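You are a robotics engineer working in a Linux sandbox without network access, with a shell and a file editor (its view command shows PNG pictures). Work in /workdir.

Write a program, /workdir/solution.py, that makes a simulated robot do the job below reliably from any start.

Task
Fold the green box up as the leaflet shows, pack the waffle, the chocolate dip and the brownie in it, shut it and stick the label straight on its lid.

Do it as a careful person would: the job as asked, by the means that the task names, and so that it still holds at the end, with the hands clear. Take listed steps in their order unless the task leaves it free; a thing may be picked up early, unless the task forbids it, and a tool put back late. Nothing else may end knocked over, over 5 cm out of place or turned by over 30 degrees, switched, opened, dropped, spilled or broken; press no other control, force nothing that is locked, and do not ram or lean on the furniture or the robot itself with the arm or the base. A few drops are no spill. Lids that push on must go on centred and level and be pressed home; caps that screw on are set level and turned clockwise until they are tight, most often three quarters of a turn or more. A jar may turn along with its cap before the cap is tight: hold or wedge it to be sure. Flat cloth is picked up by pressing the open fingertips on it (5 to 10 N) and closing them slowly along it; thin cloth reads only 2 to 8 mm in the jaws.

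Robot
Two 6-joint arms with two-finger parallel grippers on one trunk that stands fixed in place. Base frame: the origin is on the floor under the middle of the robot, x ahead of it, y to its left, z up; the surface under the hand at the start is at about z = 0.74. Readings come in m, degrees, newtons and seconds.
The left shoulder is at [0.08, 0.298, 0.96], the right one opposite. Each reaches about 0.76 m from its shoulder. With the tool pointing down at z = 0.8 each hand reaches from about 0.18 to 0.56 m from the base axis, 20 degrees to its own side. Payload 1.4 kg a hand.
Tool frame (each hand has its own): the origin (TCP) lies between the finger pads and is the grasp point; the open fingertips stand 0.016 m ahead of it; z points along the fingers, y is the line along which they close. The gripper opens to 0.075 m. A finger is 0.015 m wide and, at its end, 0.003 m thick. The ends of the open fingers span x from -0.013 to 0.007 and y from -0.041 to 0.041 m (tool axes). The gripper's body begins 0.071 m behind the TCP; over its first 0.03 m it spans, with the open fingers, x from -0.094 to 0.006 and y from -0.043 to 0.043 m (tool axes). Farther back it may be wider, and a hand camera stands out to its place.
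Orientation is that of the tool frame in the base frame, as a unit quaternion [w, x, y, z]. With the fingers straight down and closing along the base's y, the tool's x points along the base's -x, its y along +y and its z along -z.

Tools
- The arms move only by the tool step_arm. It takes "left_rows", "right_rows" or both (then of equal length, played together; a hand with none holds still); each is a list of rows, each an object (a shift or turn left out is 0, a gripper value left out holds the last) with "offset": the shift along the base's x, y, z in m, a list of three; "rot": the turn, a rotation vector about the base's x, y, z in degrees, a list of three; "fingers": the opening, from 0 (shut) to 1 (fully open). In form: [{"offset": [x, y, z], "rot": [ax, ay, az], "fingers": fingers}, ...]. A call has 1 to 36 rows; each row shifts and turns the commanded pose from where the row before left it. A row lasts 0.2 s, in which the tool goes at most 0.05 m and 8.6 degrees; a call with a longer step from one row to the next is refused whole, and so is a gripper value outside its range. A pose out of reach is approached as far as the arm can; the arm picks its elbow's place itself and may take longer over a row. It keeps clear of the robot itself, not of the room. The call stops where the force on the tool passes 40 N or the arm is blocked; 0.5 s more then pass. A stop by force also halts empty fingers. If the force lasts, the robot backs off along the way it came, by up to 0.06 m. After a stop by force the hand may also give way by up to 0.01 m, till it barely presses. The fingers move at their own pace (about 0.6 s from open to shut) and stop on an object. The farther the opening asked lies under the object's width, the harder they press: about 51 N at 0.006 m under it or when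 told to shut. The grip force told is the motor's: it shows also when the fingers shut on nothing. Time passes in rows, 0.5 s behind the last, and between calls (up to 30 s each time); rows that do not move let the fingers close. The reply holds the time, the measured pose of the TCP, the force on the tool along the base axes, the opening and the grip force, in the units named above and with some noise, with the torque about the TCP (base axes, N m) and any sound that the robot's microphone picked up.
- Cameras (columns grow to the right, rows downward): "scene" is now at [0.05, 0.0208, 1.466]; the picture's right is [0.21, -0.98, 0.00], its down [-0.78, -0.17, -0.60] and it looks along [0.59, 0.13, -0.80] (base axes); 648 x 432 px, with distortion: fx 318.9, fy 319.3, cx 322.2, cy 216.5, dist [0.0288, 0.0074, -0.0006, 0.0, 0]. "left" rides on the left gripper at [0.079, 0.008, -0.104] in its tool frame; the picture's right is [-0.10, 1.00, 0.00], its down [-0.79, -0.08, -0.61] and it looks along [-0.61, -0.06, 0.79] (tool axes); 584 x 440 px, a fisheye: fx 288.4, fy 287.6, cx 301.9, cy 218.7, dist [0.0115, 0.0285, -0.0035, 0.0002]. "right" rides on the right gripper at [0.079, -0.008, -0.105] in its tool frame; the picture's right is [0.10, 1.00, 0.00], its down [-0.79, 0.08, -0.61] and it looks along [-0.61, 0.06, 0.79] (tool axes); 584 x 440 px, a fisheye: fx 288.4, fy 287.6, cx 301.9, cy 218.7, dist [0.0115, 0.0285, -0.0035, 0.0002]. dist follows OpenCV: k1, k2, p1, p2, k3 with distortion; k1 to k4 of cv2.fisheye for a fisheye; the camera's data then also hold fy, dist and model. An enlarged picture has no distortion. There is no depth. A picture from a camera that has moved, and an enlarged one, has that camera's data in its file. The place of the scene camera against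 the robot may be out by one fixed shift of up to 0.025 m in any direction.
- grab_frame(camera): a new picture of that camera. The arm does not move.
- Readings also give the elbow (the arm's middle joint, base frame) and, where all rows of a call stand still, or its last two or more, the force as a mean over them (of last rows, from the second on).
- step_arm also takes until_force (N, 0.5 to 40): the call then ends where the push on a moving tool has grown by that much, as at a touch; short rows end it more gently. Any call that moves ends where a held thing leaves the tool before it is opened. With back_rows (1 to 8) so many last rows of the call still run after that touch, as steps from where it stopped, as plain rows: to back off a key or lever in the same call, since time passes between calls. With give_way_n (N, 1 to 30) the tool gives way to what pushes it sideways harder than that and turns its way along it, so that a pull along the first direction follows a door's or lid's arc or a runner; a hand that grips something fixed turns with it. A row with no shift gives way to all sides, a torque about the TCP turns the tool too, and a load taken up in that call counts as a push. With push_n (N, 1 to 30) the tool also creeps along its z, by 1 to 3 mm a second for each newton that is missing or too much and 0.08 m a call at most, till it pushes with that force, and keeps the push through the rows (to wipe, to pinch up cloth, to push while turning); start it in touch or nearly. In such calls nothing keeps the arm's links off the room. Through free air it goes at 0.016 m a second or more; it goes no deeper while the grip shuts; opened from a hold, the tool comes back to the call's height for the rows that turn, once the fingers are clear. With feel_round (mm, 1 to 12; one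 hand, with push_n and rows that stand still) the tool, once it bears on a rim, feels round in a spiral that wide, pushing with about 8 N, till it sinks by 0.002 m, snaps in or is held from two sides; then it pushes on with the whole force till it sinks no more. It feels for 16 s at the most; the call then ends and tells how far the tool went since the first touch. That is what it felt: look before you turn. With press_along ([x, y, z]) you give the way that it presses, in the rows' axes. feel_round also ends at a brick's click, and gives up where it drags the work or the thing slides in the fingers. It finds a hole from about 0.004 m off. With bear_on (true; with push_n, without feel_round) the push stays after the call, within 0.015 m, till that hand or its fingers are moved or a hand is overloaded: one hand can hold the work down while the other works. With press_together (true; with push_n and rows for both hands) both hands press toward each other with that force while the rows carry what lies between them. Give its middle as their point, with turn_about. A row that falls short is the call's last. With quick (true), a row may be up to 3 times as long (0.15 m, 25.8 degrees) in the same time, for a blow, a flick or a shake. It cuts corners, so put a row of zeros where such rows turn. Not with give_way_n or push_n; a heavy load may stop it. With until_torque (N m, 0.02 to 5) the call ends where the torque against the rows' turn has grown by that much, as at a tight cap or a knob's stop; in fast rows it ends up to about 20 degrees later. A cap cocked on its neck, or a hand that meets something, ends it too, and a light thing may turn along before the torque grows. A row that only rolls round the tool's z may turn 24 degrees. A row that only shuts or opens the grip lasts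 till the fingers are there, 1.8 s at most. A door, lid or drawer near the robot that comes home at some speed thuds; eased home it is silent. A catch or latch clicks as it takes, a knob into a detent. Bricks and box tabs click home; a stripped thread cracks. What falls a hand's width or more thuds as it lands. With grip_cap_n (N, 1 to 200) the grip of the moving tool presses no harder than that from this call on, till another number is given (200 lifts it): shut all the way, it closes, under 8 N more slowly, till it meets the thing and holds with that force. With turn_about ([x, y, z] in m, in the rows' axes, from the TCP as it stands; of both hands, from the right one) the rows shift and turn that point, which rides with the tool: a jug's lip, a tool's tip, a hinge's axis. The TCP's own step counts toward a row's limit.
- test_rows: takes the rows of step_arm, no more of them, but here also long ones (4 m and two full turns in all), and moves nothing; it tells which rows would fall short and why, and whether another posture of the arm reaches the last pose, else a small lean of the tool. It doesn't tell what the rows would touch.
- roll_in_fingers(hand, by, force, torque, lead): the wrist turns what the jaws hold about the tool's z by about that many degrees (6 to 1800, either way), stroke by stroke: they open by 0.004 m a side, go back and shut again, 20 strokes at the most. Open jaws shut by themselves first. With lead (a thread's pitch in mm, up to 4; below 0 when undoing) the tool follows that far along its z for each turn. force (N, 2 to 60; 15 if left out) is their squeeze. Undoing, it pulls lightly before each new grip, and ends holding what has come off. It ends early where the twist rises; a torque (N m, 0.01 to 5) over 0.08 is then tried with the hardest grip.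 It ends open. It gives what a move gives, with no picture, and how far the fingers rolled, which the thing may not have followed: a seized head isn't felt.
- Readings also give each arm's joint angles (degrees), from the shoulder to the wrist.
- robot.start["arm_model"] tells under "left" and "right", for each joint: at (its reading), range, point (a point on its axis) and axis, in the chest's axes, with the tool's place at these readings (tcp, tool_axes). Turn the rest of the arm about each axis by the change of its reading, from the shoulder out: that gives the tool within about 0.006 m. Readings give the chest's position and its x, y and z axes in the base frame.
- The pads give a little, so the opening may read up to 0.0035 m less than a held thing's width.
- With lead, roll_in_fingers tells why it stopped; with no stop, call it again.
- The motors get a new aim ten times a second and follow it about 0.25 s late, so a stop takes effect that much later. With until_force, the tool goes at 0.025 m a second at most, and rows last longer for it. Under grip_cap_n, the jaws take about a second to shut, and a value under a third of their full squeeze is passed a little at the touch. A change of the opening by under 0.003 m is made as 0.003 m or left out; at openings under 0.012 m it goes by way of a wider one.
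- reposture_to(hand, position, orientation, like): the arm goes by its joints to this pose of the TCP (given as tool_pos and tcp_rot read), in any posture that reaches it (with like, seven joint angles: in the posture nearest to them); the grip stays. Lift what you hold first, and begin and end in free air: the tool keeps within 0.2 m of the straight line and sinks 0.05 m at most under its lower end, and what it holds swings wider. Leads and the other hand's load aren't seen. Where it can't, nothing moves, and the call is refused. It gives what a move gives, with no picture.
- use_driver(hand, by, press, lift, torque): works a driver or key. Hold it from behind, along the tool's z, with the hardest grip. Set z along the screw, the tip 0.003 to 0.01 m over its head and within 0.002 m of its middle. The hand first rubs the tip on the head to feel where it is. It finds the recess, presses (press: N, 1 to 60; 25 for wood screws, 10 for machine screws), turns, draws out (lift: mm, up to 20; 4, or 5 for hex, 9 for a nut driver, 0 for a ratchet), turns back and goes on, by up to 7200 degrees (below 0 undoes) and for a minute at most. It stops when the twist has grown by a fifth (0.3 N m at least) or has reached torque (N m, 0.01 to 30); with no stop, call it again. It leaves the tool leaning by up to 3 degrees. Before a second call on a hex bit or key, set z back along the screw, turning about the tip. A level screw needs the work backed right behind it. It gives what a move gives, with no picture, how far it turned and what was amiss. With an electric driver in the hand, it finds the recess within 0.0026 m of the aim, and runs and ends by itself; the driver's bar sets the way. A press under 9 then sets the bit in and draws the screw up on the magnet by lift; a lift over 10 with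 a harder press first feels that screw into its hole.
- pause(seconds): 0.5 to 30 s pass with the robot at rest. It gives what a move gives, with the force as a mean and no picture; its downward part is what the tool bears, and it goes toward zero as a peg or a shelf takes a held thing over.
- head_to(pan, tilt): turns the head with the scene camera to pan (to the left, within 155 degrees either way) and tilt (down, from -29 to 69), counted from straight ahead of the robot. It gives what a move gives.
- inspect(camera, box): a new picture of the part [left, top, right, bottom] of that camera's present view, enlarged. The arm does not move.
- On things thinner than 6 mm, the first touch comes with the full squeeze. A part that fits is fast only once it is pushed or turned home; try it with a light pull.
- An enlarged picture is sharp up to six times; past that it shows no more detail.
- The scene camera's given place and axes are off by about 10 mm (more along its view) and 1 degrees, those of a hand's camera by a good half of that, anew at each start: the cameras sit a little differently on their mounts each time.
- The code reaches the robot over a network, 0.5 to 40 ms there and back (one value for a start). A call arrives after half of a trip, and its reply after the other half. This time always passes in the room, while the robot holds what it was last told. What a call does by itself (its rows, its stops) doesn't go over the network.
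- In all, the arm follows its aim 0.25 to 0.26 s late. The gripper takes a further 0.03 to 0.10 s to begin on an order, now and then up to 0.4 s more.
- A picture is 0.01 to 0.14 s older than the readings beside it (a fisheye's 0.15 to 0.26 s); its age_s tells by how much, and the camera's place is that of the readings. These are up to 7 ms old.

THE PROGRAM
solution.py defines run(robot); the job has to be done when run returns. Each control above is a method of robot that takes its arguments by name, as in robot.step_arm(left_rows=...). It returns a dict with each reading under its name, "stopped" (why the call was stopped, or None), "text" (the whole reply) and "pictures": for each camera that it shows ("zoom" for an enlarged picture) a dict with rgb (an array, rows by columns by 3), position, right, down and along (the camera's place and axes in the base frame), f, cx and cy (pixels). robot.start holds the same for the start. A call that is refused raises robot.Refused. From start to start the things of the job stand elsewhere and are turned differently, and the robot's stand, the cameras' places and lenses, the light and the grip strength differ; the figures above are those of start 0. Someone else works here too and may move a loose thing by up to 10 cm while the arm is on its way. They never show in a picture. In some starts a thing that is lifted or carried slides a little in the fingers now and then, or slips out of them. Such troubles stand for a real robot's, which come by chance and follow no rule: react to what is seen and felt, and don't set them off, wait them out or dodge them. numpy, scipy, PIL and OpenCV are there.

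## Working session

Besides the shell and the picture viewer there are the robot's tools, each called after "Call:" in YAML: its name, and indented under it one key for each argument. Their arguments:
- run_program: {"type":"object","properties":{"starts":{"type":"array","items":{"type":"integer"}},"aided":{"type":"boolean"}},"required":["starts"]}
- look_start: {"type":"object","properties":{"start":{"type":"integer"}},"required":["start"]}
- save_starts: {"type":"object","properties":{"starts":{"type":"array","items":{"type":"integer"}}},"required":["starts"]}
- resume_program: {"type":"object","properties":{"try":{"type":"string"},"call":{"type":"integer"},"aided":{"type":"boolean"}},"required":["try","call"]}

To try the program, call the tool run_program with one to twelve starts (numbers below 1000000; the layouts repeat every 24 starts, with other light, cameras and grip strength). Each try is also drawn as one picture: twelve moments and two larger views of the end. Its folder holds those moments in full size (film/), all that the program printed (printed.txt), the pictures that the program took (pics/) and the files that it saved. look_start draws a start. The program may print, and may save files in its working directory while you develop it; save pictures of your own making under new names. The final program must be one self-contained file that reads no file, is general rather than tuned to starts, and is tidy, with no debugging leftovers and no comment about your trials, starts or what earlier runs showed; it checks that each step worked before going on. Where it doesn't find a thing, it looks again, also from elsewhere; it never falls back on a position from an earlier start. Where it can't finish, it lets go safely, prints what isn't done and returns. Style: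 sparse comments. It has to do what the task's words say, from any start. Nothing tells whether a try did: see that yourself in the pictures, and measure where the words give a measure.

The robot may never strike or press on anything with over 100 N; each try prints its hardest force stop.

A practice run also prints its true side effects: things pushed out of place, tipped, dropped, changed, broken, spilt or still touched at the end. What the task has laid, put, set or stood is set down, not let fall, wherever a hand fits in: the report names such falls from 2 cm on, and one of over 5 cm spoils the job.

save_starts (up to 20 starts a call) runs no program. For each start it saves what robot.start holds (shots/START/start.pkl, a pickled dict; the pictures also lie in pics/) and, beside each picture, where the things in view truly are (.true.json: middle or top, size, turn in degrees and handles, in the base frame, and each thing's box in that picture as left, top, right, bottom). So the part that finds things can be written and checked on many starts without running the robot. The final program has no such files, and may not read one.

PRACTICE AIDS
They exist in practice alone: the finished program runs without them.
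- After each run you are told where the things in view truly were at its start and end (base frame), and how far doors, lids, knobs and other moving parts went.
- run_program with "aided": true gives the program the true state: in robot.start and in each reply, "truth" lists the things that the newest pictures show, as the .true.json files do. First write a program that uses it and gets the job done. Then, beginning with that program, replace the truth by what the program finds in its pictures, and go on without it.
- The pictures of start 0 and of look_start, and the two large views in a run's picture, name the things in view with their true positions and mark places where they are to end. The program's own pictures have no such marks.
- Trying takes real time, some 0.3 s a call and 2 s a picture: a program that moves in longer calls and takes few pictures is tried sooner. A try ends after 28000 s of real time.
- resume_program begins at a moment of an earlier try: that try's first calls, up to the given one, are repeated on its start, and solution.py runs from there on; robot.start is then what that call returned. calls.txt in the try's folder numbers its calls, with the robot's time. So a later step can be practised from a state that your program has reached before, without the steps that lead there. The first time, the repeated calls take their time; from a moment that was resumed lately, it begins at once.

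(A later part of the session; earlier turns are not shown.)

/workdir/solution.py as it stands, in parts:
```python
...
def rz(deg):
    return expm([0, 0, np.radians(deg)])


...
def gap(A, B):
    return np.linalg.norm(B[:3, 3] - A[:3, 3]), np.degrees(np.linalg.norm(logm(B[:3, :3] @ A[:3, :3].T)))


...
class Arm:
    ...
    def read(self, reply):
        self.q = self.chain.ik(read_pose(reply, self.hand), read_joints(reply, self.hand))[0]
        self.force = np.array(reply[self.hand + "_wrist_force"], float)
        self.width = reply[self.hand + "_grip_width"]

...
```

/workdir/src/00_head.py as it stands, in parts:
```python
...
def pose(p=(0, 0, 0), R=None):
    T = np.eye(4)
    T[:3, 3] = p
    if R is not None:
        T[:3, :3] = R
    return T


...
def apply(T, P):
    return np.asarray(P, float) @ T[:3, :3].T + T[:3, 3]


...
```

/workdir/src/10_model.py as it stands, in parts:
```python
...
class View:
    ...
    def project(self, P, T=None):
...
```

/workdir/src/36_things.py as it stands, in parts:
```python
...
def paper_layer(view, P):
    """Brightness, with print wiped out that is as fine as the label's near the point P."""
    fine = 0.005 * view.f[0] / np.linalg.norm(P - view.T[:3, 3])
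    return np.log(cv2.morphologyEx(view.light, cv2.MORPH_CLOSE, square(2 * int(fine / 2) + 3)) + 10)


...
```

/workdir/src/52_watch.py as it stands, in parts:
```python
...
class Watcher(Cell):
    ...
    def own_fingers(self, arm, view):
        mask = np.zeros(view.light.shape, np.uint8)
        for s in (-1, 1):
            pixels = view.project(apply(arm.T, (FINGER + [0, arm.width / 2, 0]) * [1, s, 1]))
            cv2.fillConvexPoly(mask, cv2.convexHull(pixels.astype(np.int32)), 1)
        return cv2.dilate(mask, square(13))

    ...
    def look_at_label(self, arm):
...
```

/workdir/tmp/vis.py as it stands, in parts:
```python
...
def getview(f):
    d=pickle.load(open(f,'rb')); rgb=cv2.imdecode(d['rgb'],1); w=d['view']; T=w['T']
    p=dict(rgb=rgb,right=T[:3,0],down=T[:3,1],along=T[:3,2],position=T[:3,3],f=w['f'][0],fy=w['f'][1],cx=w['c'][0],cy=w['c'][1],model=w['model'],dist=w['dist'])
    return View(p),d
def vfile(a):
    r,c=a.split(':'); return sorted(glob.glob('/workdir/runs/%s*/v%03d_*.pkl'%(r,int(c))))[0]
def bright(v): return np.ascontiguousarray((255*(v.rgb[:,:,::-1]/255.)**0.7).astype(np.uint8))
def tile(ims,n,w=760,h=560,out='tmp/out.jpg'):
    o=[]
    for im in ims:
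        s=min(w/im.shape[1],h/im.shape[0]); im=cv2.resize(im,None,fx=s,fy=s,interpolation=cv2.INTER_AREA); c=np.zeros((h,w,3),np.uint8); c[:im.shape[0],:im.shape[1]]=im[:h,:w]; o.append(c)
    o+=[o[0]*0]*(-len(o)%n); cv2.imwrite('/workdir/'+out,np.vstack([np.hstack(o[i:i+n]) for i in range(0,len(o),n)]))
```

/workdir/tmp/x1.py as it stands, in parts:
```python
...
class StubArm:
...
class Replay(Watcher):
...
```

```bash
cd /workdir && cat src/35_see.py src/36_things.py src/30_calib.py
```

```text
# ---------------------------------------------------------------- seeing the box

def owner_map():
    """Which panel each square millimetre of the blank belongs to."""
    owners = np.full((640, 640), -1, np.int16)
    for k, (_, _, _, outline) in enumerate(PANELS.values()):
        cv2.fillPoly(owners, [np.round((outline[:, :2] * 1000 + 320) * 8).astype(np.int32)], k, shift=3)
    return owners


OWNERS = owner_map()
EDGE_BESIDE = OWNERS[tuple(np.round((EDGE_POINT + 0.002 * EDGE_OUT)[:, 1::-1] * 1000 + 320).astype(int).T)]

# How far inside the card's edge the green ends, in pixels: where the brown cut shows, and elsewhere.
INSET = 0.8, 0.2
SWING = {"fron": (0, 120), "fear": (-80, 132), "bear": (0, 132), "back": (0, 94), "lid": (-20, 92), "tuck": (0, 140),
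         "wing": (-8, 132), "oute": (0, 96), "topL": (0, 100), "topR": (0, 100), "inne": (0, 112)}


def ridge_points(view, gx, gy, where, least):
    """Places, to a fraction of a pixel, and directions of the steepest slopes."""
    strength = np.hypot(gx, gy)
    y, x = np.nonzero(where & (strength > least))
    p, n, here = np.c_[x, y].astype(float), np.c_[gx[y, x], gy[y, x]] / strength[y, x, None], strength[y, x]
    before, after = view.sample(strength, p - n), view.sample(strength, p + n)
    p = p + n * (0.5 * (before - after) / np.minimum(before - 2 * here + after, -1e-9))[:, None]
    return np.c_[p, n][(here >= before) & (here > after)]


def slopes(layer):
    return cv2.Sobel(layer, cv2.CV_32F, 1, 0) / 8, cv2.Sobel(layer, cv2.CV_32F, 0, 1) / 8


def balls_mask(view, centres, radii):
    mask = np.zeros(view.light.shape, np.uint8)
    depth = (centres - view.T[:3, 3]) @ view.T[:3, 2]
    for p, r in zip(view.project(centres[depth > 0.1]), (radii / depth)[depth > 0.1] * view.f[0]):
        cv2.circle(mask, tuple(int(v) for v in np.clip(p, -9999, 9999)), int(r), 1, -1)
    return mask


class Sighting:
    """Fits the box's place and its creases' angles to one picture; `hidden` marks where other things may cover it."""

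    SPACE = np.array([1, 1, 6, 6])

    def __init__(self, view, hidden):
        self.view = view
        green = (view.greenness > 0.13).astype(np.uint8)
        covered = cv2.morphologyEx(hidden & (1 - green), cv2.MORPH_OPEN, square(7))
        self.free = 1 - cv2.dilate(covered, square(5))
        deep = cv2.erode(green, square(5))
        shades = ridge_points(view, *slopes(np.log(view.light + 8)), deep > 0, 0.055)
        self.points = np.r_[ridge_points(view, *slopes(-np.clip(view.greenness, 0.03, 0.22)), self.free > deep, 0.022), shades, shades * [1, 1, -1, -1]]
        self.tree = cKDTree(self.points * self.SPACE)
        self.some = self.points[np.round(self.points[:, :2]).astype(int)[np.arange(len(self.points)), np.abs(self.points[:, 2:]).argmin(1)] % 3 == 0]
        self.evidence = (2.0 * cv2.morphologyEx(green, cv2.MORPH_CLOSE, square(5)) - 1).astype(np.float32)
        self.evidence = cv2.resize(self.evidence * (1 - covered), None, fx=0.5, fy=0.5, interpolation=cv2.INTER_AREA)

    def outline(self, B, angles, only=slice(None)):
        """The panels' poses, the camera's place in each, and points round the faces that are turned to it."""
        poses = np.array(list(panel_poses(B, angles).values()))
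        eye = np.einsum("kji,kj->ki", poses[:, :3, :3], self.view.T[:3, 3] - poses[:, :3, 3])
        owner = EDGE_OWNER[only]
        local = EDGE_POINT[only] - np.outer(eye[owner, 2] < 0, [0, 0, CARD])
        return poses, eye, np.einsum("nij,nj->ni", poses[owner, :3, :3], local) + poses[owner, :3, 3]

    def silhouette(self, poses):
        mask = np.zeros(self.evidence.shape, np.uint8)
        corners = self.view.project(np.concatenate([apply(T, panel[3]) for T, panel in zip(poses, PANELS.values())]))
        for polygon in np.split(np.clip(corners * 4 - 2, -9999, 9999).astype(np.int32), np.cumsum([len(p[3]) for p in PANELS.values()])[:-1]):
            cv2.fillPoly(mask, [polygon], 1, shift=3)
        return mask

    def edges(self, B, angles):
        """The box's edges that should show: their numbers, pixels with outward directions, and lengths; also the panels' poses."""
        poses, eye, P = self.outline(B, angles)
        i = np.nonzero(EDGE_CUT | (np.sum(poses[EDGE_OWNER, :3, 2] * poses[EDGE_BESIDE, :3, 2], 1) < 0.85))[0]
        local = (P[i] - poses[:, None, :3, 3]) @ poses[:, :3, :3] + [0, 0, CARD / 2]
        k, j = np.nonzero((local[..., 2] * eye[:, None, 2] < 0) & (np.abs(local[..., 2]) > CARD))
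        A, C = local[k, j], eye[k]
        x, y = np.clip((A + (C - A) * (A[:, 2:] / (A[:, 2:] - C[:, 2:])))[:, :2] * 1000 + 320.5, 0, 639).astype(int).T
        i = np.delete(i, j[OWNERS[y, x] == k])
        sight = eye[EDGE_OWNER[i]] - EDGE_POINT[i]
        striped = EDGE_CUT[i] & (np.sum(sight * EDGE_OUT[i], 1) > 0)
        out = EDGE_OUT[i] - np.outer(np.sign(sight[:, 2]) * striped, [0, 0, 1])
        p, along, out = self.view.project(P[i] + 0.001 * np.einsum("nij,cnj->cni", poses[EDGE_OWNER[i], :3, :3], [0 * out, EDGE_ALONG[i], out]))
        n = (along - p)[:, ::-1] * [-1, 1]
        length = np.linalg.norm(n, axis=1) + 1e-9
        n *= (np.sign(np.sum(n * (out - p), 1)) / length)[:, None]
        x, y = np.clip(p + 0.5, 0, self.view.size - 1).astype(int).T
        ok = self.view.within(p) & (self.free[y, x] > 0)
        return i[ok], np.c_[p - n * np.where(striped, *INSET)[:, None], n][ok], length[ok], poses

    def score(self, B, angles, blur):
        """How much of the picture's edges and green this shape explains, less what it would show and isn't there."""
        i, model, length, poses = self.edges(B, angles)
        if len(i) < 10:
            return -1e4
        missing = 1 - np.exp(-0.5 * (self.tree.query(model * self.SPACE, distance_upper_bound=4 * blur)[0] / (blur + 0.7)) ** 2)
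        d, k = cKDTree(model * self.SPACE).query(self.some * self.SPACE, distance_upper_bound=3.5 + 2 * blur)
        seen, k = self.some[np.isfinite(d)], k[np.isfinite(d)]
        explained = np.exp(-0.5 * (np.sum((seen - model[k])[:, :2] * model[k, 2:], 1) / blur) ** 2)
        return (3 * explained.sum() - 5 * (missing * length) @ np.where(EDGE_CUT[i], 0.6, 0.15)
                + 0.5 * cv2.sumElems(self.evidence * self.silhouette(poses))[0])

    def locate(self, B, angles, reach=40, turns=range(-18, 19, 3)):
        """The box's rough place, by its green alone."""
        best, padded = (-np.inf, B), np.pad(self.evidence, reach)
        for turn in turns:
            turned = slid(B, [0, 0, np.radians(turn)])
            match = cv2.matchTemplate(padded, self.silhouette(panel_poses(turned, angles).values()).astype(np.float32), cv2.TM_CCORR)
            _, most, _, spot = cv2.minMaxLoc(match)
            middle = self.view.project(B[:3, 3])
            a, b = self.view.on_plane([middle, middle + 2 * (np.array(spot) - reach)], TABLE)
            best = max(best, (most - abs(turn), shifted(turned, b - a)), key=lambda b: b[0])
        return best[1]

    def refine(self, B, angles, loose, reaches):
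        """Draws the model's edges onto the picture's; `loose` tells for each crease by how much it may be off."""
        names, given = list(loose), np.array([angles[name] for name in loose])
        x, spread = np.zeros(3 + len(names)), np.r_[20, 20, 10, list(loose.values())]

        def shape(x):
            return slid(B, x[:3] * [0.001, 0.001, np.pi / 180]), {**angles, **dict(zip(names, given + x[3:]))}

        for reach in reaches:
            i, model, length, _ = self.edges(*shape(x))
            d, k = self.tree.query(model * self.SPACE, distance_upper_bound=reach + 1.5)
            ok = np.isfinite(d)
            i, model, length = i[ok], model[ok], length[ok]
            error = np.sum((self.points[k[ok]] - model)[:, :2] * model[:, 2:], 1)
            now, *moved = (self.view.project(self.outline(*shape(x + dx), i)[2]) for dx in np.r_[[0 * x], 0.02 * np.eye(len(x))])
            J = np.clip(np.sum((moved - now) * model[:, 2:], -1).T / 0.02, -12, 12)
            weight = 0.3 * length * np.where(EDGE_CUT[i], 1, 0.5) / (1 + (2.5 * error / reach) ** 2)
            x += np.linalg.solve(J.T * weight @ J + np.diag(spread ** -2.0), J.T * weight @ error - x / spread ** 2)
        return shape(x)

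    def search(self, B, angles, names, loose, trust=12):
        """The best angles for these creases, out of their whole swing; the present ones have a lead of `trust`."""
        steps = {1: [2 if names[0] == "back" else 4], 2: [6, 10], 3: [8, 14, 22]}[len(names)]
        tries = np.array([[angles[name] for name in names], *product(*(np.arange(*SWING[name[:4]], step) for name, step in zip(names, steps)))])
        scores = np.array([self.score(B, {**angles, **dict(zip(names, row))}, 1.5 + len(names)) for row in tries])
        found = []
        for k in range(4):
            row = tries[scores.argmax() if k else 0]
            scores[(np.abs(tries - row) <= np.multiply(steps, 1.6 if k else 0.5)).all(1)] = -np.inf
            shape = self.refine(B, {**angles, **dict(zip(names, row))}, {name: 25 if name in names else loose[name] for name in loose}, (6, 4, 2.5))
            found.append((self.score(*shape, 1.2) + trust * (k == 0), shape))
        return max(found, key=lambda f: f[0])[1]

    def doubt(self, B, angles):
        """For each panel, the length of its cut edges that show in the picture and of those that fail to."""
        i, model, length, _ = self.edges(B, angles)
        there = self.tree.query(model * self.SPACE)[0] < 3
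        return {name: [5 * length[EDGE_CUT[i] & (EDGE_OWNER[i] == k) & (there == t)].sum() for t in (True, False)] for k, name in enumerate(PANELS)}

    def follow(self, B, angles, groups, locked):
        """The shape nearest to this one. The creases in `groups` have been worked on; other bent ones may have given a little."""
        loose = {name: 3.0 for name in CREASES if name not in locked and (abs(angles[name]) > 6 or name in " ".join(groups))}
        B, angles = self.refine(B, angles, {}, (8, 5, 3))
        for names in groups:
            B, angles = self.search(B, angles, names.split(), loose)
        B, angles = self.refine(B, angles, loose, (4, 2.5))
        for name in CREASES:
            there, missing = self.doubt(B, angles)[name]
            if name not in locked and not name.startswith(("top", "inner")) and missing > 15 + 0.4 * there:
                loose[name] = 3.0
                B, angles = self.search(B, angles, [name], loose, 40)
        return self.refine(B, angles, {name: 2.0 if name.startswith(("top", "inner")) else 6.0 for name in loose}, (2.5, 2))

    def fit(self, B, angles, groups, locked):
        """The box's place and angles, and the length of its edges that then show and that fail to."""
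        best = self.follow(B, angles, groups, locked)
        changes = [{}] + [{names.split()[0]: w, "rocked": False} for names in groups[:1] for w in (25.0, 55.0, 88.0)]
        if not locked and (angles["back"] > 6 or "back" in groups):
            changes.insert(1, {"back": 28.0 if "back" in groups else angles["back"], "rocked": not angles.get("rocked")})
        for guess in ({**angles, **change} for change in changes):
            there, missing = np.sum(list(self.doubt(*best).values()), 0)
            if missing > 0.15 * there:
                best = max(best, self.follow(self.locate(B, guess), guess, groups, locked), key=lambda shape: self.score(*shape, 1.2))
        return *best, *np.sum(list(self.doubt(*best).values()), 0)
# ---------------------------------------------------------------- seeing the other things
# A thing's frame lies on the table under its middle, with x along its length.
# The label's frame lies in its middle, with y from the free end toward the feeder.

FOOD = {"waffle": mm(120, 56, 18), "chocolate dip": mm(52, 52, 17), "brownie": mm(65, 45, 16)}
FEEDER = mm(120, 118, 75)
LABEL = mm(60, 90, 0)
LABEL_ON_FEEDER = pose(mm(0, -38, 75))


def patch(size, step=0.012):
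    return grid(*(np.linspace(-a / 2, a / 2, int(a / step) + 2) for a in size[:2]))


def distance(F, size, P):
    """How far these points lie outside a thing's footprint."""
    Q = np.abs(apply(inv(F), P)[..., :2]) - size[:2] / 2
    return beyond(Q[..., 0], Q[..., 1])


def oblong(x0, x1, y0, y1):
    return mm((x0, y0, 0), (x1, y0, 0), (x1, y1, 0), (x0, y1, 0))


class Mark:
    """Flat patches of one colour, by which a thing is known. The colour goes down its sides from `top` to `foot`."""

    def __init__(self, patches, top, foot, turns):
        self.patches, self.top, self.foot, self.turns = patches, top, foot, turns
        sides = [(a, b, int(np.linalg.norm(b - a) / 0.003)) for P in patches for a, b in zip(P, np.roll(P, -1, 0))]
        self.rim = np.concatenate([np.linspace(a, b, 2 * n + 1)[1::2] for a, b, n in sides])
        self.out = np.concatenate([[np.cross(unit(b - a), (0, 0, 1))] * n for a, b, n in sides])

    def fit(self, view, layer, F, hidden=None, reaches=(0.008, 0.004, 0.002)):
        """The step in the layer across the outline at its best place near F, and that place."""
        facing = np.sum((apply(inv(F), view.T[:3, 3]) - self.rim) * self.out, 1) > 0
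        rim = self.rim + np.outer(np.where(facing & (np.sum(self.rim * self.out, 1) > 0), self.foot, self.top), (0, 0, 1))
        # A hand's camera is near enough to tell the distance by the thing's size.
        away = unit(F[:3, 3] - view.T[:3, 3]) * (view.model == "fisheye")

        def place(x):
            return shifted(slid(F, x[:3] * [1, 1, 20]), x[3] * away)

        def step(x, reach):
            pixels = view.project(apply(place(x), rim + np.multiply.outer(np.linspace(-reach, reach, 6), self.out)))
            values = view.sample(layer, pixels)
            shown = view.within(pixels).all(0) & (hidden is None or (view.sample(hidden, pixels) == 0).all(0))
            return 200 * x[3] ** 2 - (values[:3] - values[3:]).mean(0) @ shown / max(shown.sum(), len(rim) / 2)

        x = np.zeros(4)
        for reach in reaches:
            best = minimize(step, x, reach, "Nelder-Mead", options={"initial_simplex": x + reach * np.eye(5, 4), "xatol": 1e-4, "fatol": 1})
            x = best.x
        return -best.fun, place(x)


MARKS = {
    "waffle": Mark([oblong(-58.5, -32.3, -26, 26), oblong(32.3, 58.5, -26, 26)], 0.017, 0.0025, range(0, 180, 10)),
    "chocolate dip": Mark([mm(*[(*polar(a, 26), 0) for a in range(0, 360, 15)])], 0.017, 0.014, [0]),
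    "brownie": Mark([oblong(-30.6, 30.6, -20.7, 20.7)], 0.016, 0.0115, range(0, 180, 15)),
    "label": Mark([oblong(-30, 30, -45, 45)], 0, 0, range(0, 180, 8)),
}


def between(layer, low, high):
    return np.clip((layer - low) / (high - low), 0, 1)


def food_layer(view, name):
    hue = between(view.yellowness, 0.14, 0.26) if name == "waffle" else between(view.yellowness, 0.35, 0.25)
    return between(view.warmth, 0.04, 0.16) * hue


def find_food(view, where):
    """The places of the foods that show; the two brown ones are told apart by their outlines."""
    def free(P):
        return np.all([where(P)] + [distance(F, FOOD[name], P) > 0.015 for name, F in food.items()], 0)

    def find(name):
        mark = MARKS[name]
        return (*find_shape(view, food_layer(view, name), TABLE + mark.top, mark.patches, mark.turns, free), name)

    food = {}
    for names in (["waffle"], *[["chocolate dip", "brownie"]] * 2):
        match, F, name = max((find(name) for name in names if name not in food), key=lambda f: f[0])
        if match > 0.42:
            food[name] = MARKS[name].fit(view, food_layer(view, name), F)[1]
    return food


def paper_layer(view, P):
    """Brightness, with print wiped out that is as fine as the label's near the point P."""
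    fine = 0.005 * view.f[0] / np.linalg.norm(P - view.T[:3, 3])
    return np.log(cv2.morphologyEx(view.light, cv2.MORPH_CLOSE, square(2 * int(fine / 2) + 3)) + 10)


def find_label(view, where):
    """The label's place on its feeder, whose dark top goes round its far half; None if it isn't there."""
    dark = between(paper_layer(view, [0.45, 0, TABLE]) - np.log(view.grey + 10), -0.15, -0.45)
    top = [oblong(-55, -32, 0, 90), oblong(32, 55, 0, 90), oblong(-32, 32, 48, 90)]
    match, F = find_shape(view, dark, TABLE + FEEDER[2], top, range(0, 360, 6), where, [oblong(-29, 29, -44, 44)])
    return MARKS["label"].fit(view, paper_layer(view, F[:3, 3]), raised(F, FEEDER[2]))[1] if match > 0.65 else None


def table_edge(view, axis, places, across):
    """Where a straight edge first shows on the table's plane, going along this axis."""
    P = grid(places, across).reshape(len(places), len(across), 3)[..., [axis, 1 - axis, 2]]
    pixels = view.project(P + [0, 0, TABLE])
    steps = [np.abs(np.gradient(view.sample(layer, pixels), axis=0)) for layer in (np.log(view.light + 10), 3 * view.yellowness)]
    step = np.median(sum(steps) * view.within(pixels), 1)
    return places[np.argmax(step > 0.45 * step.max())] if step.max() > 0.025 else places[-1]
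# ---------------------------------------------------------------- finding the blank, calibrating

def square(size):
    return np.ones((size, size), np.uint8)


def find_shape(view, layer, z, outlines, turns, where=None, against=None, cell=0.003):
    """How well these outlines match the layer at their best place on the plane z, and that place on the table.

    The layer should be 1 within them and 0 round them, or within the outlines `against`."""
    def drawn(polygons, yaw):
        shape = np.zeros((2 * half + 1,) * 2, np.uint8)
        for P in polygons:
            cv2.fillPoly(shape, [np.round(((P @ rz(yaw).T)[:, :2] / cell + half) * 8).astype(np.int32)], 1, shift=3)
        return shape.astype(np.float32)

    half = int(np.linalg.norm(np.concatenate(outlines), axis=1).max() / cell) + 5
    xs, ys = np.meshgrid(np.arange(0.05, 1.05, cell), np.arange(-0.7, 0.8, cell))
    P = np.stack([xs, ys, 0 * xs + z], -1)
    pixels = view.project(P)
    seen = (view.sample(layer, pixels) * view.within(pixels)).astype(np.float32)
    allowed, found = np.uint8(where(P) if where else xs > 0), []
    for yaw in turns:
        shape = drawn(outlines, yaw)
        stencil = shape - (drawn(against, yaw) if against else cv2.dilate(shape, square(7)) - shape)
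        _, most, _, (col, row) = cv2.minMaxLoc(cv2.filter2D(seen, -1, stencil / shape.sum(), borderType=cv2.BORDER_CONSTANT), allowed)
        found.append((most, pose([xs[row, col], ys[row, col], TABLE], rz(yaw))))
    return max(found, key=lambda f: f[0])


def find_blank(view):
    """Rough pose of the flat blank."""
    outlines = [panel[3] for panel in PANELS.values()]
    return raised(find_shape(view, np.float32(view.greenness > 0.15), TABLE, outlines, range(0, 360, 4), cell=0.005)[1], CARD)


def outline_points(view, T, B, reach):
    """Where the blank's outline shows in the picture, near where it is expected."""
    P = apply(B, EDGE_POINT[EDGE_OPEN])
    p = view.project(P, T)
    along = view.project(P + 1e-3 * EDGE_ALONG[EDGE_OPEN] @ B[:3, :3].T, T) - p
    outward = view.project(P + 1e-3 * EDGE_OUT[EDGE_OPEN] @ B[:3, :3].T, T) - p
    n = np.c_[-along[:, 1], along[:, 0]] / (np.linalg.norm(along, axis=1, keepdims=True) + 1e-9)
    n *= np.sign(np.sum(n * outward, 1))[:, None]
    s = np.arange(-reach - 3, reach + 3.01, 0.5)
    scan = p[:, None] + n[:, None] * s[None, :, None]
    green, hue, light = (view.sample(layer, scan) for layer in (view.green, view.greenness, view.light))
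    fall = green[:, 4:-8] - green[:, 8:-4]
    onto_table = (hue[:, :-12] > 0.15) & (hue[:, 12:] < 0.12) & (light[:, 12:] > 0.75 * light[:, :-12])
    i = np.argmax(fall * onto_table, 1)
    k = np.arange(len(P))
    good = (fall[k, i] > 5) & onto_table[k, i] & view.within(p, 6) & (i > 0) & (i < fall.shape[1] - 1)
    i = np.clip(i, 1, fall.shape[1] - 2)
    a, b, c = fall[k, i - 1], fall[k, i], fall[k, i + 1]
    offset = s[6:-6][i] + 0.5 * np.clip(0.5 * (a - c) / np.minimum(a - 2 * b + c, -1e-6), -1, 1)
    return EDGE_POINT[EDGE_OPEN][good], (p + n * offset[:, None])[good], n[good]


def camera_from_blank(view, B, reaches=(30, 20, 10, 5, 3, 2)):
    """The camera's pose in the blank's frame, or None."""
    T = view.T
    for reach in reaches:
        P, seen, n = outline_points(view, T, B, reach)
        if len(P) < 60:
            return None
        P = apply(B, P)
        fit = least_squares(lambda x: np.r_[np.sum((view.project(P, nudge(T, x)) - seen) * n, 1), x * reach * 4],
                            np.zeros(6), loss="cauchy", f_scale=max(0.5, reach / 5), x_scale=[1, 1, 1, 4, 4, 4])
        T = nudge(T, fit.x)
    return inv(B) @ T if len(P) > 120 and np.median(np.abs(fit.fun)) < 0.35 else None


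TIP_SEEN = np.array([[0.0042, -0.0393, 0.016], [0.0042, 0.0393, 0.016]])


def fingertips(views, mount):
    """The two open fingertips' pixels in a hand camera."""
    light = np.median([v.light for v in views], 0)
    tips = []
    for guess in views[0].project(TIP_SEEN, mount):
        x, y = np.round(guess).astype(int)
        patch = cv2.resize(light[y - 28:y + 29, x - 28:x + 29], None, fx=4, fy=4, interpolation=cv2.INTER_CUBIC)
        dark = (patch < (np.percentile(patch, 3) + np.percentile(patch, 60)) / 2).astype(np.uint8)
        count, labels, stats, _ = cv2.connectedComponentsWithStats(dark)
        if count < 2:
            return None
        rows, cols = np.nonzero(labels == 1 + stats[1:, cv2.CC_STAT_AREA].argmax())
        if rows.min() < 4:
            return None
        tips.append((np.array([cols[rows < rows.min() + 6].mean(), rows.min() - 0.5]) + 0.5) / 4 - 0.5 + [x - 28, y - 28])
    return np.array(tips)


def calibrate(arms, sights, tips, scene_in_blank, scene_given, B):
    """Fit both arms' joint offsets, bases and camera mounts, and the blank's place, to the sights of the blank."""
    flex = {arm: [arm.flex(q, way) for q, way, _, _ in sights[arm]] for arm in arms}

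    def unpack(x):
        blank = pose(B[:3, 3] + [x[0], x[1], 0], expm([0, 0, x[2]]) @ B[:3, :3])
        parts = []
        for arm, y in zip(arms, x[3:].reshape(2, 18)):
            shoulder = pose(arm.chain.points[1])
            parts.append((y[:6], nudge(shoulder, y[6:12]) @ inv(shoulder), nudge(arm.mount, y[12:]), y))
        return blank, parts

    def difference(A, C):
        return np.r_[(A[:3, 3] - C[:3, 3]) * 1000, logm(A[:3, :3] @ C[:3, :3].T) * 180]

    def residuals(x):
        blank, parts = unpack(x)
        r = [difference(blank @ scene_in_blank, scene_given) * [0.05, 0.05, 0.05, 0.2, 0.2, 0.2]]
        for arm, (offsets, base, mount, y) in zip(arms, parts):
            for (q, _, seen, _), bend in zip(sights[arm], flex[arm]):
                r.append(difference(base @ arm.chain.fk(q + offsets + bend) @ mount, blank @ seen))
            if tips[arm] is not None:
                r.append((sights[arm][0][3].project(TIP_SEEN, mount) - tips[arm]).ravel())
            r.append(y * np.repeat([30, 30, 120, 60, 70, 70], 3))
        return np.concatenate(r)

    fit = least_squares(residuals, np.zeros(39), loss="soft_l1", x_scale=0.01)
    blank, parts = unpack(fit.x)
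    for arm, (offsets, base, mount, _) in zip(arms, parts):
        arm.offsets, arm.base, arm.mount = offsets, base, mount
        arm.goal = arm.true_pose(arm.aim)
    return blank, fit


def slid(B, x):
    return pose(B[:3, 3] + [x[0], x[1], 0], expm([0, 0, x[2]]) @ B[:3, :3])


def fit_flat(view, B, reaches=(20, 10, 5, 3)):
    """The flat blank's place on the table, refined from its outline; None if it isn't there."""
    for reach in reaches:
        P, seen, n = outline_points(view, view.T, B, reach)
        if len(P) < 60:
            return None
        fit = least_squares(lambda x: np.sum((view.project(apply(slid(B, x), P)) - seen) * n, 1),
                            np.zeros(3), loss="cauchy", f_scale=max(0.5, reach / 5), x_scale=[1, 1, 5])
        B = slid(B, fit.x)
    return B if np.median(np.abs(fit.fun)) < 1.0 else None
```

```bash
cd /workdir && cp -r src src_bak_083 && cat tmp/x5.py tmp/w1.py && sed -n 1,80p src/10_model.py | sed -n 1,80p >/dev/null; python3 tmp/w1.py 3 079_start16:664 079_start6:723 080_start28:599 080_start30:677 081_start62:624 080_start30:750
```

```text
NOMAIN=1
exec(open('/workdir/tmp/x1.py').read())
j=Replay(); j.trace_close=lambda v,n,s,F:setattr(j,'r',(s,F))
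for r in sorted(glob.glob('runs/0[78]*')):
  Ft=None
  for f in sorted(glob.glob(r+'/v*.pkl')):
    d=pickle.load(open(f,'rb'))
    if d['tag'] not in('close label','held label'): continue
    v,d=getview(f); arms=[StubArm(*x) for x in d['arms']]; arm=min(arms,key=lambda a:gap(a.T,v.T)[0]); j.hand_view=lambda a:v
    if d['tag']=='close label': t=d['known']['label']; Ft=d['toff']@pose(t['centre'],rz(t['yaw']))
    j.label=slid(Ft,[-.003,.003,-.02]); ok=j.look_at_label(arm); s,F=j.r
    print(f[5:-8],d['tag'],ok,'%.2f'%s,(F[:3,3]-Ft[:3,3])*1000,'%.1f'%wrap(yaw_of(F)-yaw_of(Ft)),d['known']['label']['centre'][2])
exec(open('/workdir/tmp/vis.py').read())
ims=[]
for a in sys.argv[2:]:
    v,d=getview(vfile(a)); im=bright(v); cv2.putText(im,a+' '+d['tag'],(5,20),0,0.6,(0,255,255),2); ims.append(im)
tile(ims,int(sys.argv[1]),648,440)
```

View /workdir/tmp/out.jpg

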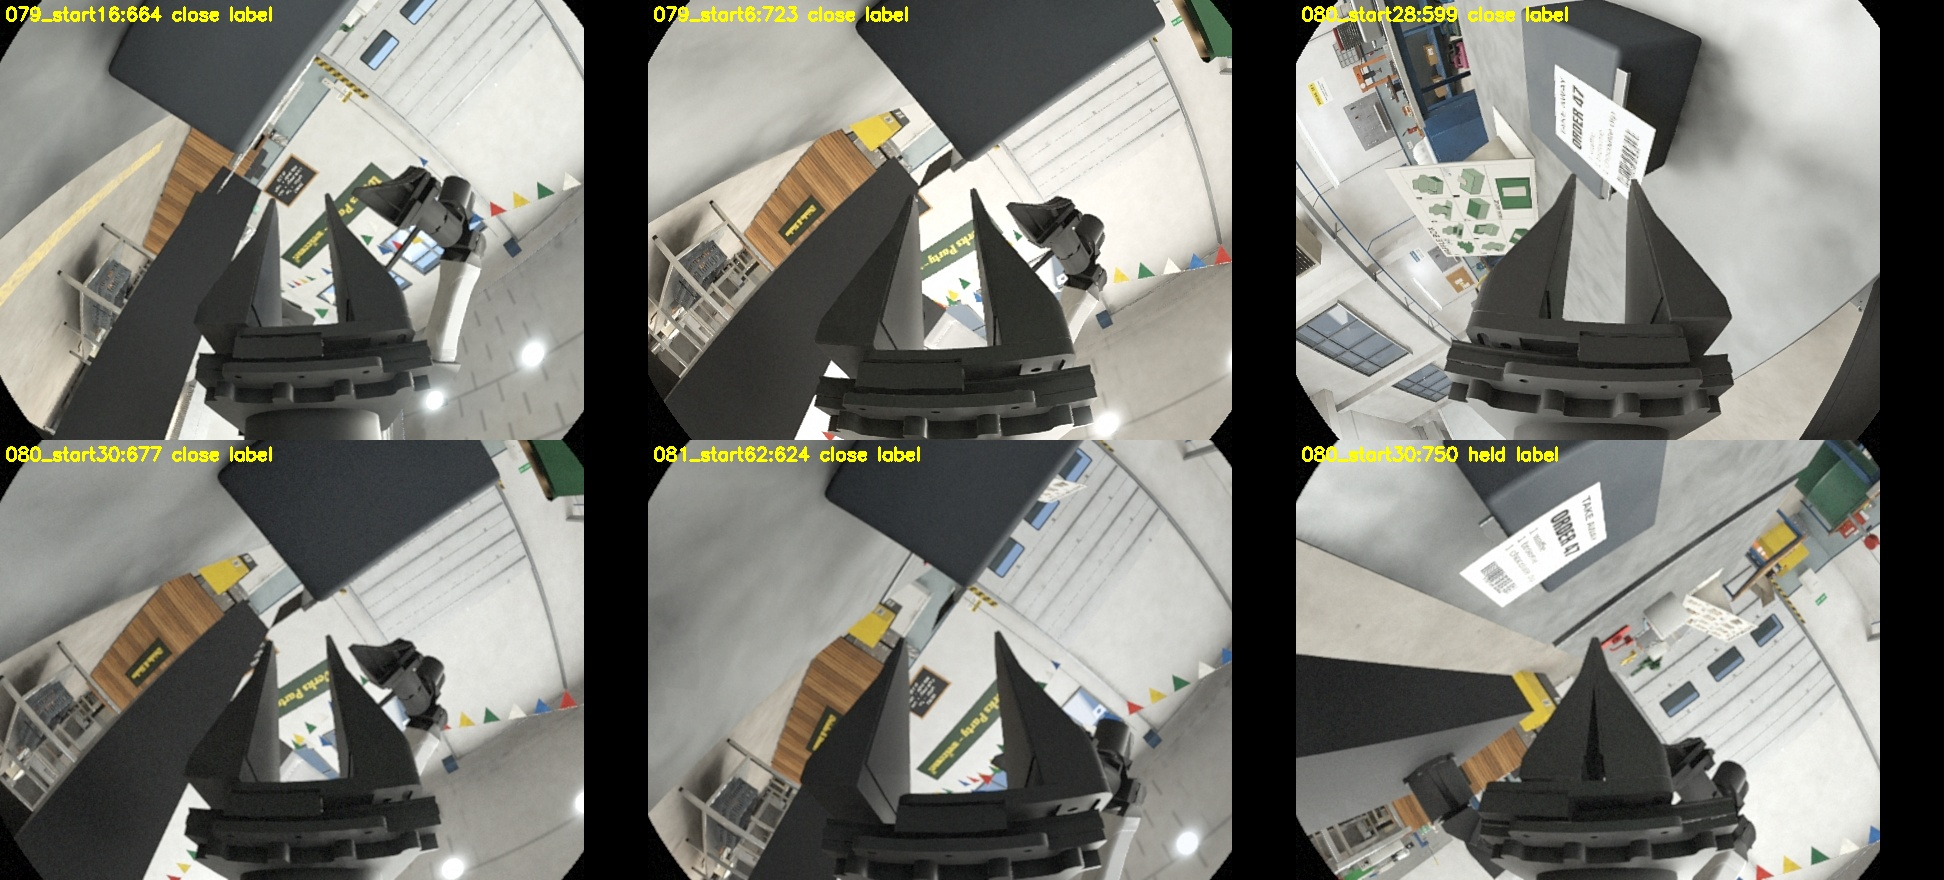

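```bash
cd /workdir && cat > tmp/x6.py <<'E'
NOMAIN=1
exec(open('/workdir/tmp/x1.py').read())
j=Replay(); j.trace_close=lambda v,n,s,F:setattr(j,'r',(s,F))
ims=[]
for a in sys.argv[1:]:
    v,d=getview(vfile(a)); arms=[StubArm(*x) for x in d['arms']]; arm=min(arms,key=lambda a:gap(a.T,v.T)[0]); j.hand_view=lambda a:v
    t=d['known']['label']; Ft=d['toff']@pose(t['centre'],rz(t['yaw'])); print(t['call'],d['call'])
    j.label=Ft; ok=j.look_at_label(arm); s,F=j.r
    im=bright(v)
    for G,c in ((Ft,(0,0,255)),(F,(0,255,0))):
        cv2.polylines(im,[v.project(apply(G,MARKS['label'].rim)).astype(np.int32)],True,c,1)
    im[j.own_fingers(arm,v)>0]//=2
    L=paper_layer(v,Ft[:3,3]); ims+=[im,cv2.cvtColor(np.uint8(255*(L-L.min())/np.ptp(L)),cv2.COLOR_GRAY2BGR)]
    print(ok,s,(F[:3,3]-Ft[:3,3])*1000)
tile(ims,2,648,440)
E
OMP_NUM_THREADS=1 python3 tmp/x6.py 080_start28:599; sed -n 1,75p src/10_model.py | head -0; grep -n "class View" -A62 src/10_model.py
```

```text
599 599
True 0.5295045065676135 [-9.4 -0.9 -7.3]
107:class View:
108-    """A picture with its camera; T maps camera axes (right, down, along) to the base frame."""
109-
110-    def __init__(self, picture):
111-        self.rgb = np.asarray(picture["rgb"])
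112-        R = np.array([picture["right"], picture["down"], picture["along"]], float).T
113-        self.T = pose(picture["position"], Rotation.from_matrix(R).as_matrix())
114-        self.f = np.array([picture["f"], picture.get("fy", picture["f"])], float)
115-        self.c = np.array([picture["cx"], picture["cy"]], float)
116-        self.model = picture.get("model")
117-        self.dist = np.array(picture.get("dist", np.zeros(5)), float)
118-        self.size = np.array(self.rgb.shape[1::-1])
119-        smooth = cv2.GaussianBlur(self.rgb.astype(np.float32), (0, 0), 0.7)
120-        table = self.table_colour(smooth)
121-        self.grey = table.mean()
122-        balanced = smooth * self.grey / table
123-        r, g, b = np.moveaxis(np.where(smooth > 249, balanced.max(-1, keepdims=True), balanced), -1, 0)
124-        self.light = (r + g + b) / 3
125-        self.green = g - (r + b) / 2
126-        self.greenness = np.minimum(g - r, 1.6 * (g - b)) / (g + 12)
127-        self.warmth = np.minimum(r - b, 2.5 * (r - g)) / (r + b + 20)
128-        self.yellowness = (g - b) / (g + b + 10)
129-
130-    def table_colour(self, rgb):
131-        """The table is plain grey, so it shows the camera's colour cast."""
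132-        pixels = self.project(grid(np.arange(0.3, 0.8, 0.01), np.arange(-0.55, 0.55, 0.01)) + [0, 0, TABLE])
133-        x, y = pixels[self.within(pixels)].astype(int).T
134-        colours = np.r_[rgb[y, x], np.full((9, 3), 128, np.float32)]
135-        r, g, b = colours.T
136-        return np.median(colours[(g >= 0.6 * np.percentile(g, 80)) & (g < 1.14 * np.maximum(r, b)) & (r < 1.6 * b)], 0)
137-
138-    def project(self, P, T=None):
139-        T = self.T if T is None else T
140-        d = (np.asarray(P, float) - T[:3, 3]) @ T[:3, :3]
141-        k = self.dist
142-        if self.model == "fisheye":
143-            r = np.hypot(d[..., 0], d[..., 1]) + 1e-12
144-            t = np.minimum(np.arctan2(r, d[..., 2]), 1.7)
145-            m = d[..., :2] * (t * (1 + t**2 * (k[0] + t**2 * (k[1] + t**2 * (k[2] + t**2 * k[3])))) / r)[..., None]
146-        else:
147-            m = d[..., :2] / np.maximum(d[..., 2:], 1e-3)
148-            if self.model:
149-                x, y = m[..., 0], m[..., 1]
150-                r2 = np.minimum(x * x + y * y, 3.0)
151-                s = 1 + r2 * (k[0] + r2 * (k[1] + r2 * k[4]))
152-                m = np.stack([x * s + 2 * k[2] * x * y + k[3] * (r2 + 2 * x * x),
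153-                              y * s + k[2] * (r2 + 2 * y * y) + 2 * k[3] * x * y], -1)
154-        return m * self.f + self.c
155-
156-    def rays(self, pixels):
157-        m = ((np.asarray(pixels, float) - self.c) / self.f).reshape(-1, 1, 2)
158-        if self.model == "fisheye":
159-            m = cv2.fisheye.undistortPoints(m, np.eye(3), self.dist[:4])
160-        elif self.model:
161-            m = cv2.undistortPoints(m, np.eye(3), self.dist)
162-        d = np.c_[m.reshape(-1, 2), np.ones(len(m))] @ self.T[:3, :3].T
163-        return d / np.linalg.norm(d, axis=1, keepdims=True)
164-
165-    def on_plane(self, pixels, z):
166-        d = self.rays(pixels)
167-        return self.T[:3, 3] + d * ((z - self.T[2, 3]) / np.minimum(d[:, 2], -1e-3))[:, None]
168-
169-    def within(self, pixels, border=3):
```

View /workdir/tmp/out.jpg

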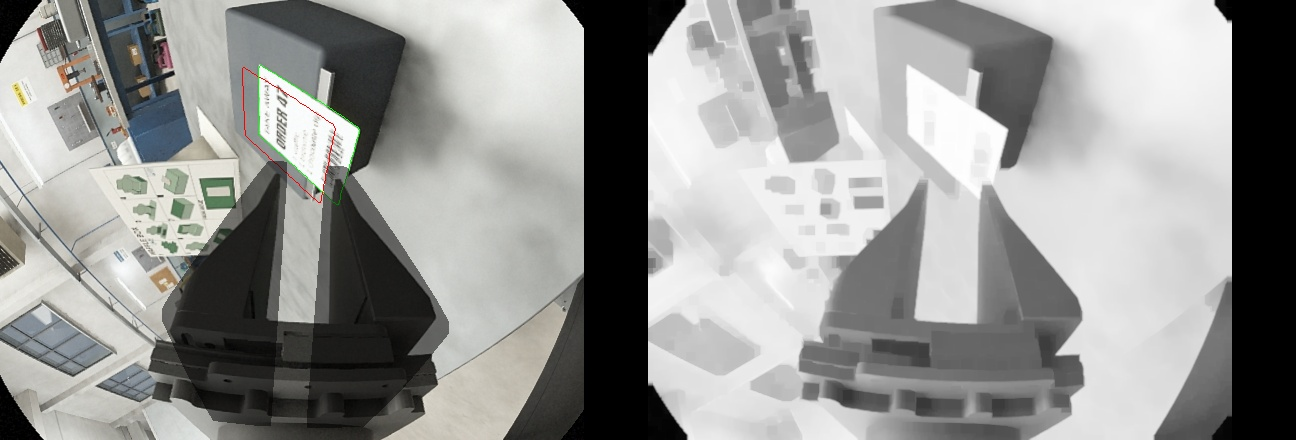

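```bash
cd /workdir && grep -n "UPRIGHT\|^SHUT\|^CREASES" src/10_model.py && sed -n '/^class Trouble/,$p' src/20_arm.py | head -230
```

```text
41:CREASES = [name for name in PANELS if name != "floor"]
81:UPRIGHT = {name: 0.0 if name.startswith(("lid", "tuck", "wing")) else 90.0 for name in CREASES}
82:SHUT = dict.fromkeys(CREASES, 90.0)
class Trouble(Exception):
    pass


class Stopped(Trouble):
    pass


FRICTION = np.radians([0.15, 1.1, 0.85, 0.6, 0.65, 0.55])
PLAY = np.radians([-0.12, -0.06, 0.02, -0.05, -0.14, -0.2])
SAG = np.radians([0.0, 0.04, 0.05, 0.5, 0.1, 0.04])
SOFTNESS = 1 / np.array([80.0, 80.0, 80.0, 10.5, 10.5, 10.5])
OPEN = 0.075
TIP = np.array([0.0, 0.0, 0.016])
PALM = np.array([0.0, 0.0, -0.071])
HAND = np.array([(x, y * s, z) for s in (-1, 1) for x, y, z in (
    (0, 40, 16), (7, 58, -60), (-94, 43, -71), (-94, 43, -101), (94, 22, -92), (94, 22, -120))]) / 1000
FINGER = np.array([(x, y, 16 - b) for b in range(0, 88, 4) for x in np.linspace(7, -8 - b, 6) for y in (0, 3 + b / 4)]) / 1000
# Balls that stand for the hand: place in the tool frame, then the radius kept from the trunk and from the other arm.
BALLS = np.array([(0, 0, 0, -58, 17), (3, 38, 12, -54, 5), (3, -38, 12, -54, 5), (-45, 0, -86, 1, 15),
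                  (-85, 35, -86, -31, 16), (-85, -35, -86, -31, 16), (0, 35, -86, -33, 8), (0, -35, -86, -33, 8),
                  (79, 0, -104, -39, 14), (-44, 0, -140, -35, 31), (40, 0, -120, -53, 10),
                  (0, 0, 0, -25, 34), (0, 0, 0, -19, 46), (0, 0, 0, -5, 51)]) / 1000


# Balls that enclose the hand: place in the tool frame and radius.
HULL = np.array([(x, y, -90, 23) for x in (-74, -44, -14) for y in (-24, 24)]
                + [(-44, 0, -128, 36), (-44, 0, -165, 36), (79, 0, -106, 23), (40, 0, -120, 14)]
                + [(x, y * s, z, r) for s in (-1, 1) for x, y, z, r in ((0, 30, 6, 12), (-8, 30, -22, 15), (-14, 30, -50, 18), (-46, 30, -56, 16))]) / 1000


def beyond(a, b):
    return np.hypot(np.maximum(a, 0), np.maximum(b, 0)) + np.minimum(np.maximum(a, b), 0)


class Arm:
    """One arm: what it was told, where its motors are, and where the tool then truly is."""

    def __init__(self, start, hand):
        self.hand = hand
        self.side = -1 if hand == "left" else 1
        self.chain = Chain(start, hand)
        self.told = read_pose(start, hand)
        self.q = read_joints(start, hand)
        self.aim = self.q.copy()
        self.way = np.zeros(6)
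        self.trim = np.zeros(6)
        self.load = np.zeros(3)
        self.contact = TIP
        self.cargo = np.zeros((0, 3))
        self.strain = np.zeros(6)
        self.offsets = np.zeros(6)
        self.base = np.eye(4)
        self.mount = inv(self.told) @ View(start["pictures"][hand]).T
        self.goal = self.true_pose(self.q)
        self.read(start)

    def read(self, reply):
        self.q = self.chain.ik(read_pose(reply, self.hand), read_joints(reply, self.hand))[0]
        self.force = np.array(reply[self.hand + "_wrist_force"], float)
        self.width = reply[self.hand + "_grip_width"]

    def gravity(self, q):
        T, P, A = self.chain.frames(q)
        links = [((P[1] + P[2]) / 2, 1.5), ((P[2] + P[3]) / 2, 1.0), ((P[3] + P[4]) / 2, 0.45),
                 ((P[4] + P[5]) / 2, 0.4), (apply(T, [-0.04, 0, -0.09]), 0.75)]
        places = np.array([p for p, _ in links])
        weights = 9.81 * np.array([m for _, m in links])
        torque = np.zeros(6)
        for i in range(1, 6):
            lever = weights[i - 1:] @ (places[i - 1:] - P[i])
            torque[i] = A[i, 1] * lever[0] - A[i, 0] * lever[1]
        return torque

    def flex(self, q, way):
        return SAG * (self.gravity(q) - self.strain) + PLAY * way

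    def true_pose(self, q):
        return self.base @ self.chain.fk(q + self.offsets + self.flex(q, self.way))

    @property
    def T(self):
        return self.true_pose(self.q)

    @property
    def lag(self):
        return apply(self.goal, TIP) - apply(self.T, TIP)

    def solve(self, T, q):
        """Motor angles that put the tool at T, and by how much they miss it."""
        goal = inv(self.base) @ T
        for _ in range(2):
            shift = self.offsets + SAG * self.gravity(q)
            q, miss = self.chain.ik(goal, q + shift, (-0.06, -0.06))
            q = q - shift
        over = np.maximum(self.chain.low + 0.02 - q, q - self.chain.high + 0.02).max()
        return np.clip(q, self.chain.low, self.chain.high), max(miss, 0.15 * over)

    def command(self):
        q = self.aim + (FRICTION - PLAY) * self.way + self.trim + (SOFTNESS + SAG) * self.strain
        return self.chain.fk(np.clip(q, self.chain.low, self.chain.high))

    def step_to(self, T, load, ease=2.0):
        """The command that brings the tool to T and has it push there with the force `load`."""
        q, miss = self.solve(T, self.aim)
        if miss > 0.001:
            q = self.nearest(T, self.aim, 0.35)
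            d, a = gap(self.true_pose(q), T)
            if d > 0.012 or a > 20:
                raise Trouble("a place is out of the %s arm's reach" % self.hand)
        strain = self.chain.jacobian(q)[1].T @ np.r_[load, np.cross(T[:3, :3] @ self.contact, load)]
        change = q - self.aim + 0.5 * SOFTNESS * (strain - self.strain)
        self.way = np.clip(self.way + np.clip(change / np.radians(0.1), -ease, ease), -1, 1)
        self.trim *= np.exp(-np.abs(q - self.aim) / np.radians(8))
        self.aim, self.goal, self.load, self.strain = q, T, load, strain
        return self.command()

    def correct(self):
        """Shift the command so that joints stuck short of their aim get there."""
        error = self.aim - PLAY * self.way + SAG * self.strain - self.q
        off = np.abs(error) > np.radians([0.08, 0.08, 0.08, 0.2, 0.2, 0.4])
        turning = off & (error * self.way < 0.5 * np.abs(error))
        self.trim = np.clip(self.trim + np.where(off, error, 0) * np.where(turning, 0.0, 1.0), -0.03, 0.03)
        self.trim = np.where(turning, 0.5 * self.trim - 0.15 * FRICTION * np.sign(error), self.trim)
        self.way = np.where(off, np.sign(error), self.way)
        return self.command()

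    def eased(self, T, axis, elbow=50):
        """T, leaned about this axis through the fingertips as far as it takes to keep the elbow bent."""
        tip, start = apply(T, TIP), np.r_[self.aim[0], 0.9, 1.3, 0.7, self.aim[4:]]
        for lean in range(0, 40, 2):
            leaned = hinge(tip, axis, np.radians(lean)) @ T
            q, miss = self.solve(leaned, start)
            if miss < 0.001 and q[2] > np.radians(elbow):
                break
        return leaned

    def nearest(self, T, q, shy=1.0):
        """Motor angles well inside their ranges that bring the tool to T's place, turned as nearly like it as can be."""
        margin = shy * np.radians([[3, 3, 22, 4, 4, 3], [3, 3, 4, 4, 4, 3]])
        shift = self.offsets + SAG * self.gravity(q)
        return self.chain.ik(inv(self.base) @ T, q + shift, margin, 0.03)[0] - shift

    def route(self, stops):
        """Joint angles along straight lines through free air, bent where the joints can't follow them."""
        path, A = [self.aim], self.goal
        for B in stops:
            last, turns = self.nearest(B, self.posture(B)), path[-1:]
            for T in line(A, B, 0.04, 7.0):
                turns.append(self.nearest(T, turns[-1]))
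            if np.abs(turns[-1] - last).max() > 0.2 or np.abs(np.diff(turns, axis=0)).max() > 0.35:
                turns = np.linspace(path[-1], last, int(np.abs(last - path[-1]).max() / 0.1) + 2)
            path += list(turns[1:])
            A = self.true_pose(path[-1])
        return path[1:]

    def posture(self, T):
        """A first guess at the joints for T."""
        x, y, _ = T[:3, 3] - 0.15 * T[:3, 2] - self.chain.points[0]
        turn = np.arctan2(y, x)
        out, across = rz(np.degrees(turn))[:, :2].T @ T[:3, 2]
        q = np.r_[self.side * turn, 0.7, 1.5, 0.9 - np.arctan2(out, -T[2, 2]), np.arccos(self.side * across), 0]
        R = self.chain.fk(q)[:3, :3].T @ T[:3, :3]
        q[5] = self.side * np.arctan2(R[1, 0], R[0, 0])
        return self.chain.ik(T, np.clip(q, self.chain.low, self.chain.high))[0]

    def balls(self, q):
        T, P, _ = self.chain.frames(q)
        return np.r_[apply(T, BALLS[:-3, :3]), P[3:5], [(3 * P[3] + P[2]) / 4]]

    def hull(self, q):
        """Centres and radii of balls that enclose the hand and the forearm."""
        T, P, A = self.chain.frames(q)
        arm = [P[4] - self.side * d * A[4] for d in (0, 0.025, 0.05)] + [P[3] + k * (P[2] - P[3]) for k in (0, 0.2, 0.4)]
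        return np.r_[apply(T, HULL[:, :3]), arm, apply(T, self.cargo)], np.r_[HULL[:, 3], [0.036] * 3, [0.046] * 3, [0.012] * len(self.cargo)]

    def room(self, q, obstacles):
        centres, radii = self.hull(q)
        return obstacles.query(centres)[0] - radii

    def comfort(self, T, q=None):
        """Joints for T, and the least room (degrees or mm) to the joints' ends, the trunk and the table."""
        q, miss = self.solve(T, self.posture(T) if q is None else q)
        if miss > 0.001:
            return q, -10 - 1000 * miss
        x, y, z = self.balls(q).T
        trunk = np.minimum(beyond(x - 0.224, z - 0.911), beyond(np.hypot(x - 0.065, np.abs(y) - 0.3) - 0.118, z - 1.064))
        joints = np.degrees(np.minimum(q - self.chain.low, self.chain.high - q)) - [0, 0, 25, 0, 12, 0]
        return q, min(joints.min(), 1000 * (trunk - BALLS[:, 3]).min() - 10, 1000 * (z[-3:].min() - TABLE) - 45,
                      1000 * (apply(T, HAND[np.abs(HAND[:, 2]) > 0.05])[:, 2].min() - TABLE) - 3)

    def restart(self, reply):
        """After a stop the robot aims at where the arm is."""
        self.told, self.aim = read_pose(reply, self.hand), self.q.copy()
        self.way, self.trim, self.strain, self.load = np.zeros(6), np.zeros(6), np.zeros(6), np.zeros(3)
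        self.goal = self.T

    def reaches(self, poses, q=None):
        q = self.aim if q is None else q
        for T in poses:
            q, miss = self.solve(T, q)
            if miss > 0.001:
                return None
        return q


def line(A, B, step=0.03, turn=6.0):
    d, a = gap(A, B)
    n = int(max(1, np.ceil(d / step), np.ceil(a / turn)))
    return [blend(A, B, (i + 1) / n) for i in range(n)]


def through(A, poses, step=0.03, turn=6.0):
    path = []
    for B in poses:
        path += line(A, B, step, turn)
        A = B
    return path


def ramp(points, steps):
    """These tuples of numbers joined up, with no change larger than `steps`; the first is left out."""
    return [p for a, b in zip(points, points[1:]) for p in np.linspace(a, b, int(np.abs(np.subtract(b, a) / steps).max()) + 2)[1:]]


def shifted(T, d):
    return pose(T[:3, 3] + d, T[:3, :3])


def raised(T, dz):
```

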